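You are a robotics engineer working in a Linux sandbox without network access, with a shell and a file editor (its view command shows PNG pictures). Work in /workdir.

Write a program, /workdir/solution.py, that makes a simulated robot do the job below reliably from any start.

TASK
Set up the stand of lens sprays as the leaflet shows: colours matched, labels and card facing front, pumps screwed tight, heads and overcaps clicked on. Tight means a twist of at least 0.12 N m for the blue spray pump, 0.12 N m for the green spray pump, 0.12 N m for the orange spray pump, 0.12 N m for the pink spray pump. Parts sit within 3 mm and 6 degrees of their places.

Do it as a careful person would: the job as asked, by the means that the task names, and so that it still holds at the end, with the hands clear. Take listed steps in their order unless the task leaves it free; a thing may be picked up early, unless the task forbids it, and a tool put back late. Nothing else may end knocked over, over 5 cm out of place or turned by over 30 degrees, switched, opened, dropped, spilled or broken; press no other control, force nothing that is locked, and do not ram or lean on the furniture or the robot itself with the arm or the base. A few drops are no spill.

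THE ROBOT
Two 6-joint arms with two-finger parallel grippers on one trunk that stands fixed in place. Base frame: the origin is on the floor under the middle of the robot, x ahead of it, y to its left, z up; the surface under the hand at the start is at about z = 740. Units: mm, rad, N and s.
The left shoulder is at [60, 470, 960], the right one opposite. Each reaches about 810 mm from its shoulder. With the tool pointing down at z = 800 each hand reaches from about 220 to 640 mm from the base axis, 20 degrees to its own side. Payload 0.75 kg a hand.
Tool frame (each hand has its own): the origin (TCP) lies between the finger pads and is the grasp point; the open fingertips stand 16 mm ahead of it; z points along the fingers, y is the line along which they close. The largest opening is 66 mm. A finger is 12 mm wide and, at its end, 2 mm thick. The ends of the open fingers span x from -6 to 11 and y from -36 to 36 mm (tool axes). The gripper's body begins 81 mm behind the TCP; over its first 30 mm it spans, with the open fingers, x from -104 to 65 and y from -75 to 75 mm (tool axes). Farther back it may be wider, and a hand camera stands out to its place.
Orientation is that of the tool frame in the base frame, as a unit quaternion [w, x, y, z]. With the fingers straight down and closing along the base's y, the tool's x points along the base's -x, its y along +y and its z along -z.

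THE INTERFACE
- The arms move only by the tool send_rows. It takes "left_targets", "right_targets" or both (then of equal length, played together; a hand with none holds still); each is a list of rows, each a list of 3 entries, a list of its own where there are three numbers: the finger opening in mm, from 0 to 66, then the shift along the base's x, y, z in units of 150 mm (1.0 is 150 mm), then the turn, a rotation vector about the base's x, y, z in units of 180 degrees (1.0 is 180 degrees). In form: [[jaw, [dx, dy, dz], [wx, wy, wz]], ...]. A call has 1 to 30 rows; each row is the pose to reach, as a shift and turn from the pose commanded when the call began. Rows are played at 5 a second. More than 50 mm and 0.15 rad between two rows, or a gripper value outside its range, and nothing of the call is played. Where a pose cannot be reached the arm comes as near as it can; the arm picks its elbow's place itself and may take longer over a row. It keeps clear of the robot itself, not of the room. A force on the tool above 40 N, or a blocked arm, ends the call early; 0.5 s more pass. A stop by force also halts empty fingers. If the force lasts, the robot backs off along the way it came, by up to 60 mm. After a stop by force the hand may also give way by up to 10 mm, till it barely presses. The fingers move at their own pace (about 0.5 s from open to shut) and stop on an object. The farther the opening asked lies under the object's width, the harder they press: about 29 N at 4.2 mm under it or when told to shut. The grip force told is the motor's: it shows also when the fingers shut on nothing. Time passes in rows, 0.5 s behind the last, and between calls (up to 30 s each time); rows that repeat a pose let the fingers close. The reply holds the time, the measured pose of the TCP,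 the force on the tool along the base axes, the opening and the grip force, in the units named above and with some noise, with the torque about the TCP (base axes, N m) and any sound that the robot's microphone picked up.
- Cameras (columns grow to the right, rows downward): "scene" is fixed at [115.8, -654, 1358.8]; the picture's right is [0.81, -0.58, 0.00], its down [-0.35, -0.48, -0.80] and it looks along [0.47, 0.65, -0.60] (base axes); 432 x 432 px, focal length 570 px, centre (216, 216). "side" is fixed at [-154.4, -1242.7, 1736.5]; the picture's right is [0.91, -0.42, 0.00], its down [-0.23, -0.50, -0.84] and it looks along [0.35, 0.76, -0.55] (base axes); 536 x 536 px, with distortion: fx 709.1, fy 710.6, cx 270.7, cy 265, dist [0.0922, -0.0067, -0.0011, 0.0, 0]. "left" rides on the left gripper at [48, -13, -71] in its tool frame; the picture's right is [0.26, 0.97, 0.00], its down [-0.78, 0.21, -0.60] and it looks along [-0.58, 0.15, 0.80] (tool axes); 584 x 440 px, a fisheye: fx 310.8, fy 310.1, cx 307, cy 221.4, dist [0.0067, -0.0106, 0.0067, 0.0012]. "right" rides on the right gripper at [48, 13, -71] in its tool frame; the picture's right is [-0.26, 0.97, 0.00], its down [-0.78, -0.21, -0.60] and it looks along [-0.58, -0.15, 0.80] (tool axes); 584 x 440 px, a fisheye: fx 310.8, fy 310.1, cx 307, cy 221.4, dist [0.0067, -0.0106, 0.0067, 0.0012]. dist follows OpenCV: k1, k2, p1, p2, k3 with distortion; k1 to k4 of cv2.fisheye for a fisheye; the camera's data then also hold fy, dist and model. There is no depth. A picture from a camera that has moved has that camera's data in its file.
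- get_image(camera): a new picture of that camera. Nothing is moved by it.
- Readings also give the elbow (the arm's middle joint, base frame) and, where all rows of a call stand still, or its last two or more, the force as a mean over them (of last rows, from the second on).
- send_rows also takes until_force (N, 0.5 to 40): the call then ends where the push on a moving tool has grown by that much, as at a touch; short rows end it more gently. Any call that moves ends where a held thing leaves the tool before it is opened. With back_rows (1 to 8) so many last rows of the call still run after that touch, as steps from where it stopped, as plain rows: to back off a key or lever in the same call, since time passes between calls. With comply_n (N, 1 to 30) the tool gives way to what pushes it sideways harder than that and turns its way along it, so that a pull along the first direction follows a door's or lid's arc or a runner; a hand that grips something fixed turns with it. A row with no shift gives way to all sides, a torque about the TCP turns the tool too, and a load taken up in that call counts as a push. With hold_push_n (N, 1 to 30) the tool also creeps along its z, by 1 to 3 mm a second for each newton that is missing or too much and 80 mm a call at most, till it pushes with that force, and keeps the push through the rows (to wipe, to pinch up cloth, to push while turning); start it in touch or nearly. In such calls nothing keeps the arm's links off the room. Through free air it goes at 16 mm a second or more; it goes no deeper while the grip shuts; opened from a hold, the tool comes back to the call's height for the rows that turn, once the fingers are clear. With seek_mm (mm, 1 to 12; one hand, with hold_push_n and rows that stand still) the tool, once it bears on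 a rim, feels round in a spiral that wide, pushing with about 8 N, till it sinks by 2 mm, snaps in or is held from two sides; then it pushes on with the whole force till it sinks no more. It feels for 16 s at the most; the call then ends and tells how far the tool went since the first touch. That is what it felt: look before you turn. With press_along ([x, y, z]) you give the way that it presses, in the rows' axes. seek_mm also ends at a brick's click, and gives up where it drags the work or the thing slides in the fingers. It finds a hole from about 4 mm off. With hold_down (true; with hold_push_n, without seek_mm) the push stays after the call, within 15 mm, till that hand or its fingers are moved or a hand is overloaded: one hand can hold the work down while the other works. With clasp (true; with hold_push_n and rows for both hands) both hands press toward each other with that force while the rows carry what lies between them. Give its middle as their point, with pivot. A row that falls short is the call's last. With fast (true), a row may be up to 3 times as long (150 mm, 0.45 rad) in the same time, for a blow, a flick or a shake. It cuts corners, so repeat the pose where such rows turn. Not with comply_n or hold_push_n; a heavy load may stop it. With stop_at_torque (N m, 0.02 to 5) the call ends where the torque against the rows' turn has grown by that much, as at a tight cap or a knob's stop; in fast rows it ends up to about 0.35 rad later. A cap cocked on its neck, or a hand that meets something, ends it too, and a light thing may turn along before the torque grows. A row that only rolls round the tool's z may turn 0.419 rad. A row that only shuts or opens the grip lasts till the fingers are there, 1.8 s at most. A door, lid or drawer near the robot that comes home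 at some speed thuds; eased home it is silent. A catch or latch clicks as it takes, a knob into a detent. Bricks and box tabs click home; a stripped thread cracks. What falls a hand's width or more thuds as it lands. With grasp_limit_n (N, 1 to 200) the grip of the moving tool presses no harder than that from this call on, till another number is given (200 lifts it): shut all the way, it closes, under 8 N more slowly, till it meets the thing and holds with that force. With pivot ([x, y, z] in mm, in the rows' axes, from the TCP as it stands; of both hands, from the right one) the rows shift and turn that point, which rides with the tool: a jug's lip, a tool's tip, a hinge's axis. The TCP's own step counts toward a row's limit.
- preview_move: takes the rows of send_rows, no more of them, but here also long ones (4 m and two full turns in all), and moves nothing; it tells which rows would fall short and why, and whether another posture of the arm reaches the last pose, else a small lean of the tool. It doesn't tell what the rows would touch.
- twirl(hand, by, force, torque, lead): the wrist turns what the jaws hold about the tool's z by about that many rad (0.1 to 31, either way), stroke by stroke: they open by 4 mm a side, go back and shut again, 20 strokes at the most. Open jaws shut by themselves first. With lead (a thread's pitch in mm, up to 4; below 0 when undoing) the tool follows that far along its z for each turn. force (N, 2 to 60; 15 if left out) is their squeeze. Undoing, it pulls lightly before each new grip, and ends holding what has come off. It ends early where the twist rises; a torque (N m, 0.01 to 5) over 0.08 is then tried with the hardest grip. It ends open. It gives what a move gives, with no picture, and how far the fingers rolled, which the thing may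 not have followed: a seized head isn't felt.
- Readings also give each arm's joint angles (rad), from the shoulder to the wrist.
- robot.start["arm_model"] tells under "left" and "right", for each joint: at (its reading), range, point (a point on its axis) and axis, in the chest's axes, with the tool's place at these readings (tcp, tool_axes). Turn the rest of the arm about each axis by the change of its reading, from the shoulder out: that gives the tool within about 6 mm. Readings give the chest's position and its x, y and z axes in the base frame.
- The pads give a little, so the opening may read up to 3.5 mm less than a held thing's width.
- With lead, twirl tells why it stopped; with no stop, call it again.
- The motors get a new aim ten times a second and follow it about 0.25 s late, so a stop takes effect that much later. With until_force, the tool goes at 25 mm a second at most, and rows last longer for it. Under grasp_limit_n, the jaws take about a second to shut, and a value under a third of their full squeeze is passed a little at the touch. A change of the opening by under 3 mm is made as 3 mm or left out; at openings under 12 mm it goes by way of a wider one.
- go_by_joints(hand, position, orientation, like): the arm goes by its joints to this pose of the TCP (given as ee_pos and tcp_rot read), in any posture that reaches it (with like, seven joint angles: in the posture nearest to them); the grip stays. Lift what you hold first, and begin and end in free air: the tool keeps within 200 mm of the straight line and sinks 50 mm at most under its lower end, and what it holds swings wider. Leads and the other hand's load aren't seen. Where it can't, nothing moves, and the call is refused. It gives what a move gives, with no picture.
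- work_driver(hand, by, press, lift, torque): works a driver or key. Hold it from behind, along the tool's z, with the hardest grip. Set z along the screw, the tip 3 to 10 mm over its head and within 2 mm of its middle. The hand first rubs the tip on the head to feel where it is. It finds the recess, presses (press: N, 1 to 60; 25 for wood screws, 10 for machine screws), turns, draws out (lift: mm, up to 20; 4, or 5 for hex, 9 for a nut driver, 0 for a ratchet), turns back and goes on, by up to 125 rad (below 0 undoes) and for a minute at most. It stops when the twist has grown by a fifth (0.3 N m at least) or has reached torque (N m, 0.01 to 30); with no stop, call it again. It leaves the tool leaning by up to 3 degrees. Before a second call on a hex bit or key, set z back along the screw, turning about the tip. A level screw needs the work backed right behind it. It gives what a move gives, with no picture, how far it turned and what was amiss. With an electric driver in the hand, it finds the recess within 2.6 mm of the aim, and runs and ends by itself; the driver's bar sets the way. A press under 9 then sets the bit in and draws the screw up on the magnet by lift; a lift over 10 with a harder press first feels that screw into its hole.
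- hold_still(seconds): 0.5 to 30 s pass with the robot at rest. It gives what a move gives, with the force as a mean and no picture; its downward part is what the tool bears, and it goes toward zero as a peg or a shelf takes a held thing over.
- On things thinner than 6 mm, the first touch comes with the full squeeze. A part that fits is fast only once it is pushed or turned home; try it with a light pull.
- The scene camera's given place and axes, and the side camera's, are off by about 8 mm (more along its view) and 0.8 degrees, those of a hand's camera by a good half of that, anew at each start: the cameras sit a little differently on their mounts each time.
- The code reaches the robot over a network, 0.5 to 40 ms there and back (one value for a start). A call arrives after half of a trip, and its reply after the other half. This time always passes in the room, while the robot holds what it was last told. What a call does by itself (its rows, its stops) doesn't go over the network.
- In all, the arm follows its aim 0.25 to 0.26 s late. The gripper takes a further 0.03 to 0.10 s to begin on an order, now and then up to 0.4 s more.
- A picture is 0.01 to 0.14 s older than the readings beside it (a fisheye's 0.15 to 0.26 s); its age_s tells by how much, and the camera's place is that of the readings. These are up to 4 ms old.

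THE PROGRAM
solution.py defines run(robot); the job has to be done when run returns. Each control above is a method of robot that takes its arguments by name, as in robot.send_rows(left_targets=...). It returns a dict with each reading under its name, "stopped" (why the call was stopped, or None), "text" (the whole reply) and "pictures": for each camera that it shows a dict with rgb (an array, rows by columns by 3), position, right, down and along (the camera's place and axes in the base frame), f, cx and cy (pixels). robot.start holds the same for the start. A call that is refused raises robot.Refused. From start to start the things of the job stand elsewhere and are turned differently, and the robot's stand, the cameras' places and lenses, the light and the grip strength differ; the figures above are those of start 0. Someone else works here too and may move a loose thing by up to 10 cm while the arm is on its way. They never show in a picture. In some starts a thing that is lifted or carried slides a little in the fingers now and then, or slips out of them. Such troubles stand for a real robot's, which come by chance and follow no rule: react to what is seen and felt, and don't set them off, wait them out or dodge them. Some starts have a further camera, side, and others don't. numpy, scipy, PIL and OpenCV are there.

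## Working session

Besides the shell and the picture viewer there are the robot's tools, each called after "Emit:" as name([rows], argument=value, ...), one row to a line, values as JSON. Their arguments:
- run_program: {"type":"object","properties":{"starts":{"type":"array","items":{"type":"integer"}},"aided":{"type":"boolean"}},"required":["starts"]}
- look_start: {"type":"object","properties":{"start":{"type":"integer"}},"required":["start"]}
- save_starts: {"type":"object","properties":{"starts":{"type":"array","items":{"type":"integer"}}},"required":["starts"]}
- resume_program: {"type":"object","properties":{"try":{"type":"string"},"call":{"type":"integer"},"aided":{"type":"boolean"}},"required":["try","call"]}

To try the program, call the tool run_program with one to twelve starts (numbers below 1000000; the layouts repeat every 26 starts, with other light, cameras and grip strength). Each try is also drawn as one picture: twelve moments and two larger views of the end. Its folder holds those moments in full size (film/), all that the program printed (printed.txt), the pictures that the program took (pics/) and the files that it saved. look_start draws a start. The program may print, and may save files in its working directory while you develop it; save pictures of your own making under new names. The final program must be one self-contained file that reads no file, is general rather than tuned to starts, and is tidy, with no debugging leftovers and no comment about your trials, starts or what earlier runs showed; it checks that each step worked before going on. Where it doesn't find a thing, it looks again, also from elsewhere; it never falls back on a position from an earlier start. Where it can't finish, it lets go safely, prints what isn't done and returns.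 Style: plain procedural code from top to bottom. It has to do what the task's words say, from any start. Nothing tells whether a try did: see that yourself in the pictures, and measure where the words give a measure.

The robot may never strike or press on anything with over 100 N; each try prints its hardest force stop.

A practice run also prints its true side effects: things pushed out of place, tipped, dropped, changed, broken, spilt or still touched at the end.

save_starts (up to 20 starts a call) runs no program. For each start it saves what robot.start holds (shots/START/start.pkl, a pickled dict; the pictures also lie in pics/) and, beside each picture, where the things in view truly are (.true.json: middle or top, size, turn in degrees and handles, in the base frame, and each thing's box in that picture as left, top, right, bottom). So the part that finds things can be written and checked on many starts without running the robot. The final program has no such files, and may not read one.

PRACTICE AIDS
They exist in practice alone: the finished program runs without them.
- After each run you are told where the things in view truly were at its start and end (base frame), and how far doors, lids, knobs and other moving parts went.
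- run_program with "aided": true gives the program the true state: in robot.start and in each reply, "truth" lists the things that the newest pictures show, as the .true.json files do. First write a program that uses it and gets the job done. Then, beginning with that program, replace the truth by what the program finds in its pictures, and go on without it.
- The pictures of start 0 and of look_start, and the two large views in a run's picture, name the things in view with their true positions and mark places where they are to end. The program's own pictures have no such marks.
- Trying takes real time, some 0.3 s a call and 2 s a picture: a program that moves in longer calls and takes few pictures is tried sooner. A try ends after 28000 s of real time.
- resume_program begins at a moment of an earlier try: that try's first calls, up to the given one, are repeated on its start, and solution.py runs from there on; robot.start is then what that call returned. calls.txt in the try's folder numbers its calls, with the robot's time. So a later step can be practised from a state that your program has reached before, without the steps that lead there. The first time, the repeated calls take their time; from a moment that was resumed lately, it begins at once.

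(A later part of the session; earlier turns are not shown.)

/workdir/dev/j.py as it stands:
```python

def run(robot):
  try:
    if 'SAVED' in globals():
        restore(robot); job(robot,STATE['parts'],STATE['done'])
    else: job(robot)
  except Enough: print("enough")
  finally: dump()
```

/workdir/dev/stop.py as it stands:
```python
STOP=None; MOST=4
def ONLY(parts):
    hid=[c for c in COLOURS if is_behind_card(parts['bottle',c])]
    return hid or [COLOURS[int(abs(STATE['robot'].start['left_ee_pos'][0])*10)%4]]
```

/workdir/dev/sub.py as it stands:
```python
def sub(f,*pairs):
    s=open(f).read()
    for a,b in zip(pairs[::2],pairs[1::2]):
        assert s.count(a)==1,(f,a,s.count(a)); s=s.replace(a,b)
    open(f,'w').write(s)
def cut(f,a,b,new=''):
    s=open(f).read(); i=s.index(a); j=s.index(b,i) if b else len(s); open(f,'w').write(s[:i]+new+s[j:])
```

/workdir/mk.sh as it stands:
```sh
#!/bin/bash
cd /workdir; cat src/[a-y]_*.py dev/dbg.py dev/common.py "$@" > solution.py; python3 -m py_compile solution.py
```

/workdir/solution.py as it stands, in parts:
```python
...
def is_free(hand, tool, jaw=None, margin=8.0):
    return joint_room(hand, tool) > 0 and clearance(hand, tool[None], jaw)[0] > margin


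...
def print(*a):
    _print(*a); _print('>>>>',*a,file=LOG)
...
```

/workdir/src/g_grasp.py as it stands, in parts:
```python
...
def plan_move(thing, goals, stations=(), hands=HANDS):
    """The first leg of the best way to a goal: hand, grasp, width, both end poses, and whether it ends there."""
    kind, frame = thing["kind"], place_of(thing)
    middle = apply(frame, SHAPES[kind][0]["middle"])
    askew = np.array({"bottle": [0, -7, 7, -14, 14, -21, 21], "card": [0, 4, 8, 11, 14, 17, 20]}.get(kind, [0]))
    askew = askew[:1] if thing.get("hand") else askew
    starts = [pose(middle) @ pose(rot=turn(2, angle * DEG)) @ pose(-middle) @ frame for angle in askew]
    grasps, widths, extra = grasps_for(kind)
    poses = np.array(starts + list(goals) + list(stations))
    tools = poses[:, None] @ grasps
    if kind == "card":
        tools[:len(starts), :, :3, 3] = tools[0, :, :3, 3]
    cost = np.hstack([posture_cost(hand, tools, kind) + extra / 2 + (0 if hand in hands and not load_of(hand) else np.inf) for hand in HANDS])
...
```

```bash
cd /workdir && cat src/j_job.py src/k_run.py; cat dev/lib.py dev/trace.py dev/fake.py dev/plantest.py
```

```text
# ---------------------------------------------------------------- the steps of the leaflet

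TWIST = 0.12
SEATS = {"pump": 62 * UP, "head": 23 * UP, "cap": 14.9 * UP}


def part(kind, colour=None):
    return STATE["things"][kind, colour]


def seated(base, seat):
    """The pose at a seat on a base, facing the way that the stand faces."""
    return pose(apply(base["pose"], seat), part("stand")["pose"][:3, :3])


def misplacement(thing, seat, hand):
    """Looks how far a thing that was let go lies off its seat: the shift, and the turn about the upright."""
    views, back = [look(hand)], backed_off(tool_pose(hand), 1.2)
    if is_free(hand, back):
        slide(hand, back, rest=1)
        views.append(look(hand))
    put(thing, pose(thing["pose"][:3, 3], part("stand")["pose"][:3, :3]))
    if fit_resting(thing, views, 2, 3) < 0.15:
        raise Failed(f"the {name_of(thing)} is not seen in its place")
    miss = inverse(seated(thing["base"], seat)) @ thing["pose"]
    note("RESULT", name_of(thing), miss[:3, 3], rotvec(miss[:3, :3])[2] / DEG)
    return miss[:3, 3], rotvec(miss[:3, :3])[2]


def stand_bottle(bottle):
    stand, seat = part("stand"), POCKETS[bottle["colour"]]
    pick_up(bottle, [seated(stand, seat)])
    insert(bottle, stand, seat, stand["pose"][:3, :3])
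    shift, yaw = misplacement(bottle, seat, let_go(bottle, stand))
    if norm(shift) > 4.5 or abs(yaw) > 6 * DEG:
        raise Failed("it does not sit in its pocket")
    put(bottle, pose(apply(stand["pose"], seat + shift * (0.3, 0.3, 0)), bottle["pose"][:3, :3]))


def drop_in(pump, bottle):
    """Sets a held pump loosely on a bottle's neck."""
    insert(pump, bottle, SEATS["pump"], best_goal(pump, turned(seated(bottle, SEATS["pump"]), 15), 80)[:3, :3])
    if norm(misplacement(pump, SEATS["pump"] + 6 * UP, let_go(pump, bottle))[0]) > 4.5:
        raise Failed("it does not sit on the neck")


def screwing_arc(pump):
    """The hand, and its grasps along the best stroke round a pump's collar."""
    best = (-np.inf, None, None)
    for hand in HANDS:
        for pitch in (35, 45, 55, 65):
            rots = aimed(np.arange(165, -166, -15) * DEG, pitch * DEG)
            grasps = pose(10.5 * UP - rots @ (PAD + (0, 0, 10)), rots)
            tools = moved(grasps, pump["pose"][:3, 3])
            cost = posture_cost(hand, tools, "head")
            cost[clearance(hand, moved(tools, -6 * UP), 36, (pump,), alone=True) < 0] = np.inf
            for count in (9, 7, 5, 4):
                merits = 0.75 * count - np.lib.stride_tricks.sliding_window_view(cost, count).max(1)
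                if merits.max() > best[0]:
                    best = (merits.max(), hand, grasps[merits.argmax():][:count])
    if best[1] is None:
        raise Failed("neither hand can turn it")
    return best[1:]


def stroke(hand, pump, grasps, force=0.0, free=None, limit=np.inf):
    """Turns the fingers round a pump, open or shut with a force, and goes back.

    Returns the twists read beyond those of a free stroke; it ends where three in a row pass a limit.
    """
    middle, twists = pump["pose"][:3, 3], []
    if force:
        grip(hand, force)
    path = solve_joints(hand, moved(grasps, middle))
    for number, q in enumerate(path[1:]):
        drive(hand, [q], force=-2 * UP * bool(force), point=middle, pace=12, rest=1)
        twists.append(STATE["reading"][hand + "_ft_torque"][2] - (free[number] if force else 0))
        if len(twists) > 2 and np.mean(twists[-3:]) > limit:
            break
    drive(hand, [joints(hand)])
    set_jaw(hand, 36)
    drive(hand, solve_joints(hand, moved(grasps[len(twists)::-1], middle + 2 * UP)), pace=25)
    learn_bias(hand)
    return twists


def screw_tight(pump):
    """Turns a pump down its thread stroke by stroke, till a firm grip meets well over the twist asked for."""
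    hand, grasps = screwing_arc(pump)
    note("ARC", hand, len(grasps), np.arctan2(grasps[0, 1, 2], grasps[0, 0, 2]) / DEG, np.arcsin(-grasps[0, 2, 2]) / DEG)
    park(OTHER[hand])
    put(pump, pose(pump["pose"][:3, 3]))
    close_in(hand, pump, grasps[0], 36)
    free, turns, force, tight = stroke(hand, pump, grasps), 0.0, 14.0, False
    while turns < 7 and not tight:
        if fit_resting(pump, [look(hand)], 1.0, 1.0) < 0.12:
            raise Failed("it is not seen between the fingers")
        descend(hand, moved(grasps[0], pump["pose"][:3, 3]), PAD + (0, 0, 10), within=0.8)
        limit = TWIST if force == 14 else 1.5 * TWIST
        twists = stroke(hand, pump, grasps, force, free, limit)
        turns += len(twists) / 24
        note("STROKE", turns, force, np.array(twists), pump["pose"][2, 3] - pump["base"]["pose"][2, 3])
        tight = force > 14 and np.mean(twists[-3:]) > limit
        if np.mean(twists[-3:]) > TWIST or turns > 4:
            force = min(force + 6, 38)
    withdraw(hand, 36)
    if norm(misplacement(pump, SEATS["pump"], hand)[0]) > 3.5 or not tight:
        raise Failed("it is not screwed home tight")
    put(pump, seated(pump["base"], SEATS["pump"]))


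def fit_pump(pump):
    bottle = part("bottle", pump["colour"])
    if pump.get("base") is bottle and not pump["sure"]:
        inspect(pump)
    if pump.get("base") is not bottle:
        necks = [other for other in riders(part("stand")) if other["kind"] == "bottle" and other is not bottle and not riders(other)]
        pick_up(pump, turned(seated(bottle, SEATS["pump"]), 15), necks)
        drop_in(pump, bottle)
    mark("screw_" + pump["colour"])
    screw_tight(pump)


def click_on(thing):
    """Sets a head or an overcap on its pump and presses it till it snaps home."""
    pump, seat = part("pump", thing["colour"]), SEATS[thing["kind"]]
    step = 15 if thing["kind"] == "cap" else 360
    pick_up(thing, turned(seated(pump, seat), step))
    mark("held_" + name_of(thing).replace(" ", "_"))
    snaps = STATE["snaps"]
    for _ in range(3):
        goal, watched = insert(thing, pump, seat, best_goal(thing, turned(seated(pump, seat), step), 45)[:3, :3])
        for limit in (14, 22, 35):
            press(thing, limit, snaps)
            miss = (place_of(thing) - seen_goal(thing, pump, seat, goal[:3, :3], 0 * UP, watched))[:3, 3]
            note("PRESSED", name_of(thing), miss, STATE["snaps"] - snaps)
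            if STATE["snaps"] > snaps or norm(miss[:2]) > 2.5:
                break
        if STATE["snaps"] > snaps:
            break
        lift(thing["hand"], 10)
    else:
        raise Failed("it does not click on")
    hand = let_go(thing, pump)
    misplacement(thing, seat, hand)
    put(thing, seated(pump, seat))


def hold_card(card, goal, hands):
    """Has one of some hands hold the card so that it reaches a goal; if need be, they pass it on."""
    between = pose((420, 0, MAT_TOP + 145), part("stand")["pose"][:3, :3])
    goal = between if goal is None else goal
    for _ in range(4):
        hand = card.get("hand")
        if hand in hands and joint_room(hand, np.array([tool_for(card, goal, up) for up in (0, 40)])).min() > -0.06:
            return
        if hand:
            park(OTHER[hand])
            travel(hand, tool_for(card, between))
        elif not card["sure"]:
            inspect(card)
        plan = plan_move(card, [goal], hands=hands) or plan_move(card, [between])
        if plan is None:
            break
        note("PLAN card", STATE["dbg"])
        take(card, plan)
        mark("card_" + card["hand"])
    raise Failed("no way is found to move it")


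def corner_miss(card, goal, corner):
    """How far a corner of the held card is from its goal, in a new picture by the other hand."""
    if fit_held(card, [look(OTHER[card["hand"]])]) < 0.2:
        raise Failed("it is not seen in the hand")
    miss = (apply(place_of(card), corner) - apply(goal, corner)) @ part("stand")["pose"][:3, :3]
    note("  corner", miss, rotvec(place_of(card)[:3, :3] @ goal[:3, :3].T) / DEG)
    return miss


def steer_corner(card, goal, corner, drop, gain):
    spot = apply(card["pose"], corner)
    steer(card["hand"], spot, gain * miss_at(card["hand"], tool_for(card, goal), spot), drop, drop)


def find_groove(card, tilted, corner, depth):
    """Sweeps the card's sinking corner across a groove till it drops in; returns how far aside that is."""
    hand, across = card["hand"], tilted[:3, 0]
    for sweep in (0.6, -0.7, 1.0, -1.2, 0.7, -0.6):
        trial = moved(tilted, -1.5 * sweep * across)
        drive(hand, solve_joints(hand, np.array([tool_for(card, trial, depth + up) for up in (17, 12, 8)])), pace=4)
        learn_bias(hand)
        miss = corner_miss(card, tilted, corner)
        for _ in range(8):
            if miss[2] < depth + 1 or (miss[2] < depth + 3 and abs(miss[0] + 1.5 * sweep) < 0.7 and abs(miss[1]) < 1.2):
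                break
            steer_corner(card, trial, corner, np.clip(miss[2] - depth - 2, 0, 3), 0.7)
            miss = corner_miss(card, tilted, corner)
        for step in (-1.5, -1, 0, 1, 2, 3):
            steer_corner(card, moved(tilted, step * sweep * across), corner, 1.5, 0.7)
            miss = corner_miss(card, tilted, corner)
            if miss[2] < depth - 2.5:
                return miss[0]
    raise Failed("its corner does not find the groove")


def slot_card(card, base, place, depth, hands):
    """Puts the card into a groove with its far corner first, watched by the other hand's camera."""
    hold_card(card, base["pose"] @ place, hands)
    hand, far = card["hand"], SIDE[card["hand"]]
    corner, views = np.array([0, 110 * far, 0]), []
    slanted = place @ pose(corner - (0, far, 0), turn(0, -3.5 * DEG * far)) @ pose(-corner)
    park(OTHER[hand])
    travel(hand, tool_for(card, base["pose"] @ slanted, depth + 22))
    seen = apply(base["pose"] @ place, [corner + depth * UP, corner * 0.8 + (depth + 45) * UP])
    for toward in ((-1, 0.3 * far, 0.8), (-0.4, far, 0.8)):
        view = watch(OTHER[hand], seen, [card, base], views, toward, 200)
        views += [view] if view else []
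    if min(fit_resting(base, views, 3, 2.5), fit_held(card, views)) < 0.2:
        raise Failed("it is not seen over the groove")
    mark("card_over")
    goal, tilted = base["pose"] @ place, base["pose"] @ slanted
    aside = find_groove(card, tilted, corner, depth) * goal[:3, 0]
    for _ in range(3):
        for _ in range(2):
            steer_corner(card, moved(tilted, aside + 0.5 * far * goal[:3, 1]), corner, 2, 0.4)
        if corner_miss(card, tilted, corner)[2] < 5:
            break
    if corner_miss(card, tilted, corner)[2] < 9:
        drive(hand, line_to(hand, tool_for(card, moved(goal, aside), -1), 2), pace=2)
    corner_miss(card, goal, corner)
    if apply(inverse(goal) @ place_of(card), [corner, -corner])[:, 2].max() > 9:
        lift(hand, 30)
        raise Failed("it does not go down the groove")
    let_go(card)
    view = look(OTHER[hand])
    shift = apply(inverse(goal) @ card["pose"], [corner, -corner])[:, 2] if fit_resting(card, [view], 2, 3) > 0.2 else np.inf
    note("MISS card", shift, rotvec(card["pose"][:3, :3]) / DEG)
    if np.abs(shift).max() > 3:
        raise Failed("it does not sit down in the groove")


def card_to_slot(card):
    slot_card(card, part("stand"), pose(SLOT), 20, HANDS)


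def card_to_holder(card):
    """The holder's groove is no longer than the card, so the card's left end is left resting on its rim."""
    slot_card(card, part("holder"), pose(GROOVE + (0, -102, 0), turn(0, 4.9 * DEG)) @ pose((0, 110, 0)), 18, ["left"])


def is_behind_card(thing):
    x, y, _ = apply(inverse(part("holder")["pose"]), middle_of(thing)) - GROOVE
    return x > 0 and abs(y) < 170


def bring_forward(bottle):
    """The right hand holds the card out of the way while the left one sets a bottle down in the open."""
    hold_card(part("card"), None, ["right"])
    park("left")
    park("right")
    inspect(bottle)
    plan = plan_move(bottle, way_stations(bottle))
    if plan is None:
        raise Failed("no way is found to take it from behind the card")
    note("PLAN", name_of(bottle), STATE["dbg"])
    take(bottle, plan)
    set_down(bottle, plan["goal"])


# ---------------------------------------------------------------- the job

STEPS = (("bottle", stand_bottle), ("pump", fit_pump), ("head", click_on), ("cap", click_on))


def set_up(parts, done):
    card, colours = part("card"), ONLY(parts)
    for kind, step in STEPS:
        for _ in range(2):
            for thing in sorted((parts[kind, colour] for colour in colours), key=is_behind_card):
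                if name_of(thing) in done:
                    continue
                mark(kind + "_" + thing["colour"])
                if kind == "bottle" and is_behind_card(thing):
                    attempt(bring_forward, thing, 3)
                    mark("brought")
                    if card.get("hand") and not attempt(card_to_holder, card, 3):
                        attempt(card_to_slot, card, 3)
                    mark("returned")
                if attempt(step, thing, 3):
                    done.append(name_of(thing))
        colours = [colour for colour in colours if f"{colour} {kind}" in done]
        if STOP == kind:
            return
    mark("card")
    if attempt(card_to_slot, card, 4):
        done.append("card")


def job(robot, parts=None, done=None):
    done = done or []
    try:
        if parts is None:
            take_over(robot)
            parts = find_all(survey())
        STATE["parts"], STATE["done"] = parts, done
        set_up(parts, done)
    except Failed as trouble:
        print(trouble)
    for hand in HANDS:
        try:
            park(hand)
        except Failed as trouble:
            print(trouble)
    left = [name for name in [f"{colour} {kind}" for kind, _ in STEPS for colour in COLOURS] + ["card"] if name not in done]
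    print("Not done: " + ", ".join(left) if left else "The stand is set up.")
import pickle,time,sys,glob
exec(''.join(open(f).read() for f in sorted(glob.glob('/workdir/src/[a-y]_*.py'))))
np.set_printoptions(precision=2,suppress=True,linewidth=170)
def grid(ims,cols,out='/tmp/m.png'):
    h=max(i.shape[0] for i in ims);w=max(i.shape[1] for i in ims)
    W=np.zeros((h*((len(ims)+cols-1)//cols),w*cols,3),np.uint8)
    for k,i in enumerate(ims): W[h*(k//cols):h*(k//cols)+i.shape[0],w*(k%cols):w*(k%cols)+i.shape[1]]=i
    cv2.imwrite(out,W[...,::-1])
def crop(v,centre,half,size=300,pts=(),gamma=1.0,text=None):
    s=size/(2*half); c=np.asarray(centre,float)
    M=np.array([[-s,0,size/2+s*c[0]],[0,-s,size/2+s*c[1]]])
    im=cv2.warpAffine(v['rgb'],M,(size,size),flags=cv2.INTER_CUBIC)
    if gamma!=1: im=((im/255.)**gamma*255).astype(np.uint8)
    for P,col in pts:
        for p in np.reshape(P,(-1,2)): cv2.circle(im,tuple(np.round((M@[*p,1])*8).astype(int)),8,col,-1,shift=3)
    if text: cv2.putText(im,str(text),(2,12),0,0.45,(255,255,0))
    return im
def load(run):
    V,S,truth=pickle.load(open(f'/workdir/runs/{run}/views.pkl','rb'))
    STATE.update(S); STATE['things']={}
    if V is None:
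        V=sum([pickle.load(open(f,'rb')) for f in sorted(glob.glob(f'/workdir/runs/{run}/v0*.pkl'))],[])
        for v in V: v['rgb']=cv2.imdecode(v['jpg'],1)
    for v in V:
        if 'hands' not in v: v['hands']={v['hand']:(v['tool'],v['jaw'])}
    return V,truth
exec(open('/workdir/dev/common.py').read())
def show(v,thing,half=None,size=300,gamma=1.0,text=None,edges=True):
    fr=place_of(thing,v); pts=[]; parts=SHAPES[thing['kind']]
    for p in parts:
        P,px,n=outline(v,thing,p,fr)
        if len(P): pts.append((px,(255,255,255)))
    allp=project(v,apply(fr,np.vstack([p['corners'] for p in parts if p['paint']])))
    c=(allp.min(0)+allp.max(0))/2
    return crop(v,c,half or np.ptp(allp,axis=0).max()*.7+4,size,pts if edges else (),gamma,text)
def plane_view(v,origin,ex,ey,half,res,step,gamma=.8):
    hx,hy=half
    U,W=np.meshgrid(np.arange(-hx,hx,res),np.arange(-hy,hy,res))
    P=origin+U[...,None]*np.asarray(ex,float)-W[...,None]*np.asarray(ey,float)
    im=cv2.remap(v['rgb'],project(v,P).astype(np.float32),None,cv2.INTER_CUBIC); im=((im/255.)**gamma*255).astype(np.uint8); o=im.copy()
    for g in np.arange(-(hx//step)*step,hx,step): x=int(round((g+hx)/res)); cv2.line(o,(x,0),(x,9999),(255,255,255) if g else (255,0,0),1)
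    for g in np.arange(-(hy//step)*step,hy,step): x=int(round((g+hy)/res)); cv2.line(o,(0,x),(9999,x),(255,255,255) if g else (255,0,0),1)
    return cv2.addWeighted(im,.65,o,.35,0)
def side_view(v,origin,half,res,step,gamma=.8):
    d=unit((origin-v['eye'][:3,3])*(1,1,0)); return plane_view(v,origin,np.cross(d,UP),UP,half,res,step,gamma)
def overlay(v,keys,scale=1.0,gamma=.8):
    STATE['things']=v['things']; im=cv2.resize(v['rgb'],None,fx=scale,fy=scale,interpolation=cv2.INTER_CUBIC if scale>1 else cv2.INTER_AREA); im=((im/255.)**gamma*255).astype(np.uint8)
    for k,t in v['things'].items():
        if k in keys or k[0] in keys:
            for p in SHAPES[t['kind']]:
                for px in outline(v,t,p,place_of(t,v))[1]: cv2.circle(im,tuple(np.round((px+.5)*scale*8-4).astype(int)),6,(255,0,0),-1,shift=3)
    return np.ascontiguousarray(im[::-1,::-1])
def at_mark(run,name):
    n,s=pickle.load(open(f'/workdir/runs/{run}/marks.pkl','rb'))[name]; STATE.update(s); return STATE['things']
def note(*a): print(*a)
def mark(*a): pass
import pickle,sys
run,name=sys.argv[1:3]; a,b=(int(x) for x in sys.argv[3:5]) if len(sys.argv)>3 else (0,9999)
import glob; V=sum([pickle.load(open(f,'rb')) for f in sorted(glob.glob(f'/workdir/runs/{run}/v0*.pkl'))],[]); last={}
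for i,v in list(enumerate(V))[a:b]:
    out=[]
    for t in v['truth'] or []:
        if any(all(w in t['name'] for w in n.split()) for n in name.split(',')):
            s=(*[int(c) for c in t['centre']],int(t['yaw']),t['tilt'])
            if last.get(t['name'])!=s: out.append('%s %s'%(t['name'].split()[0][0]+t['name'].split()[-1][:3],' '.join(map(str,s))))
            last[t['name']]=s
    if out: print(i+1,' | '.join(out))
# a kinematic stand-in for the robot, to catch programming errors offline
class Fake:
    class Refused(Exception): pass
    def __init__(s,start):
        s.start=start; s.q={h:read_arm(h,start)[0] for h in HANDS}; s.jaw={h:66. for h in HANDS}; s.n=0; s.clock=0
    def reply(s):
        r={'text':'','stopped':None,'clock':s.clock}; s.n+=1
        for h in HANDS:
            q=s.q[h]
            r[h+'_joint angles']=np.insert(q,2,0); r[h+'_ee_pos']=forward(h,q)[:3,3]; r[h+'_grip_width']=s.jaw[h]; r[h+'_wrist_force']=r[h+'_ft_torque']=[0,0,0]
        return r
    def go_by_joints(s,hand,position,orientation,like): return s.reply()
    def send_rows(s,**k):
        for h in HANDS:
            if h+'_targets' in k:
                j,d,w=k[h+'_targets'][-1]; T=forward(h,STATE['aim'][h]); T=pose(T[:3,3]+np.array(d)*150,spin(np.array(w)*np.pi)@T[:3,:3]); a=solve_joints(h,T); s.q[h]=a+sag(h,a)-FRICTION*STATE['drag'][h]; s.jaw[h]=j; s.clock+=len(k[h+'_targets'])/5+.5
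        return s.reply()
    def get_image(s,camera): return {"pictures":s.start["pictures"]}
exec(open('/workdir/dev/lib.py').read()); exec(open('/workdir/dev/fake.py').read())
import json
def world(n):
    S=pickle.load(open(f'shots/{n}/start.pkl','rb')); take_over(Fake(S)); tr={}
    for f in glob.glob(f'shots/{n}/pics/*.true.json'):
        for t in json.load(open(f))['things']: tr[t['name']]=t
    STATE['things']=from_truth(tr.values()); return STATE['things']
def seat(col): return STATE['things']['stand',None]['pose']@pose((-14,90-60*COLOURS.index(col),10))
if __name__=='__main__':
  for n in map(int,sys.argv[1:]):
    th=world(n); print('==',n,th['card',None]['pose'][:2,3])
    todo=[c for c in COLOURS if ('bottle',c) in th]; todo.sort(key=lambda c:th['bottle',c]['pose'][0,3]>th['card',None]['pose'][0,3])
    for c in todo:
        t=th['bottle',c]; t0=time.time(); p=plan_move(t,[seat(c)],way_stations(t)); hid=t['pose'][0,3]>th['card',None]['pose'][0,3]
        if p is None and hid:
            card=th.pop(('card',None)); p=plan_move(t,[seat(c)],way_stations(t)); th['card',None]=card; print(' NEEDS CARD AWAY',end='')
        if hid or p is None or len(STATE['dbg'][0])>2 or max(x[2] for l in STATE['dbg'][0] for x in l[2])>6: print(' ',c,t['pose'][:2,3].round(),p and str(STATE['dbg']).replace('np.float64','').replace('np.int64',''),round(time.time()-t0,1))
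        t['pose']=seat(c)
    p=plan_move(th['card',None],[th['stand',None]['pose']@pose((30,0,10))]); print('  card',p and (p['grasp'][:3,3].round(),str(STATE['dbg']).replace('np.float64','').replace('np.int64','')))
```

```bash
cd /workdir && cat > dev/names.py <<'E'
import symtable,sys,builtins,ast
src=open(sys.argv[1] if len(sys.argv)>1 else '/workdir/solution.py').read()
top=symtable.symtable(src,'s','exec'); G={s.get_name() for s in top.get_symbols() if s.is_assigned() or s.is_imported() or s.is_namespace()}; used=set()
def walk(t):
    for s in t.get_symbols():
        if s.is_global() and s.is_referenced():
            used.add(s.get_name())
            if s.get_name() not in G and not hasattr(builtins,s.get_name()): print('undefined',s.get_name(),'in',t.get_name())
        if t is not top and s.is_local() and not s.is_referenced() and s.get_name()!='_' and not any(s.get_name() in [x.get_name() for x in c.get_symbols() if x.is_free()] for c in t.get_children()): print('unused',s.get_name(),'in',t.get_name())
    for c in t.get_children(): walk(c)
walk(top); print('unused globals',sorted(G-used))
E
cd src && python3 - <<'E'
exec(open('/workdir/dev/sub.py').read())
sub('g_grasp.py','[0, -7, 7, -14, 14, -21, 21]','[0, -7, 7, -14, 14, -21, 21, -28, 28, -35, 35]')
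E
cd .. && ./mk.sh dev/stop.py dev/j.py && python3 dev/names.py
```

```text
unused size in take_over
unused low in block
unused high in block
unused side in finger
unused base in riders
unused .0 in genexpr
unused .0 in genexpr
unused view in find_edges
unused spots in find_edges
unused .0 in genexpr
unused scales in fit
unused .0 in genexpr
unused .0 in genexpr
unused jaw in hand_balls
unused side in hand_balls
unused y0 in hand_balls
unused y1 in hand_balls
unused .0 in genexpr
unused .0 in genexpr
unused .0 in genexpr
unused .0 in genexpr
unused spot in way_stations
unused hands in plan_move
unused middle in plan_move
unused extra in plan_move
unused points in votes
unused paint in votes
unused middle in colour_match
unused half in colour_match
unused total in colour_match
unused views in orient
unused .0 in genexpr
unused hidden in find_all
unused .0 in genexpr
unused rot in clear_hands
unused .0 in genexpr
undefined SAVED in restore
unused .0 in genexpr
unused parts in ONLY
unused globals ['aided_world', 'finger', 'on_level', 'run', 'seat', 'time', 'truth']
```

```bash
cd /workdir && cat > dev/names.py <<'E'
import sys,builtins,ast
tree=ast.parse(open(sys.argv[1] if len(sys.argv)>1 else '/workdir/solution.py').read())
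def stores(n):
    s=set()
    for x in ast.walk(n):
        if isinstance(x,ast.Name) and isinstance(x.ctx,ast.Store): s.add(x.id)
        elif isinstance(x,ast.arg): s.add(x.arg)
        elif isinstance(x,(ast.FunctionDef,ast.ClassDef)): s.add(x.name)
        elif isinstance(x,ast.alias): s.add((x.asname or x.name).split('.')[0])
        elif isinstance(x,ast.ExceptHandler) and x.name: s.add(x.name)
    return s
loads=lambda n:{x.id for x in ast.walk(n) if isinstance(x,ast.Name) and isinstance(x.ctx,ast.Load)}
G=set()
for n in tree.body: G|={n.name} if isinstance(n,(ast.FunctionDef,ast.ClassDef)) else stores(n)
for n in tree.body:
    if isinstance(n,ast.FunctionDef):
        u=[x for x in loads(n)-stores(n)-G if not hasattr(builtins,x)]
        if u: print('UNDEFINED',u,'in',n.name)
        u=stores(n)-loads(n)-{'_',n.name}
        if u: print('unused',u,'in',n.name)
        called={x.func.id for x in ast.walk(n) if isinstance(x,ast.Call) and isinstance(x.func,ast.Name)}
        sh=(stores(n)-{n.name})&G&called
        if sh: print('SHADOWED and called',sh,'in',n.name)
print('unused globals',sorted(G-loads(tree)))
E
python3 dev/names.py
```

```text
unused {'total'} in colour_match
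UNDEFINED ['SAVED'] in restore
unused globals ['aided_world', 'on_level', 'run', 'time']
```

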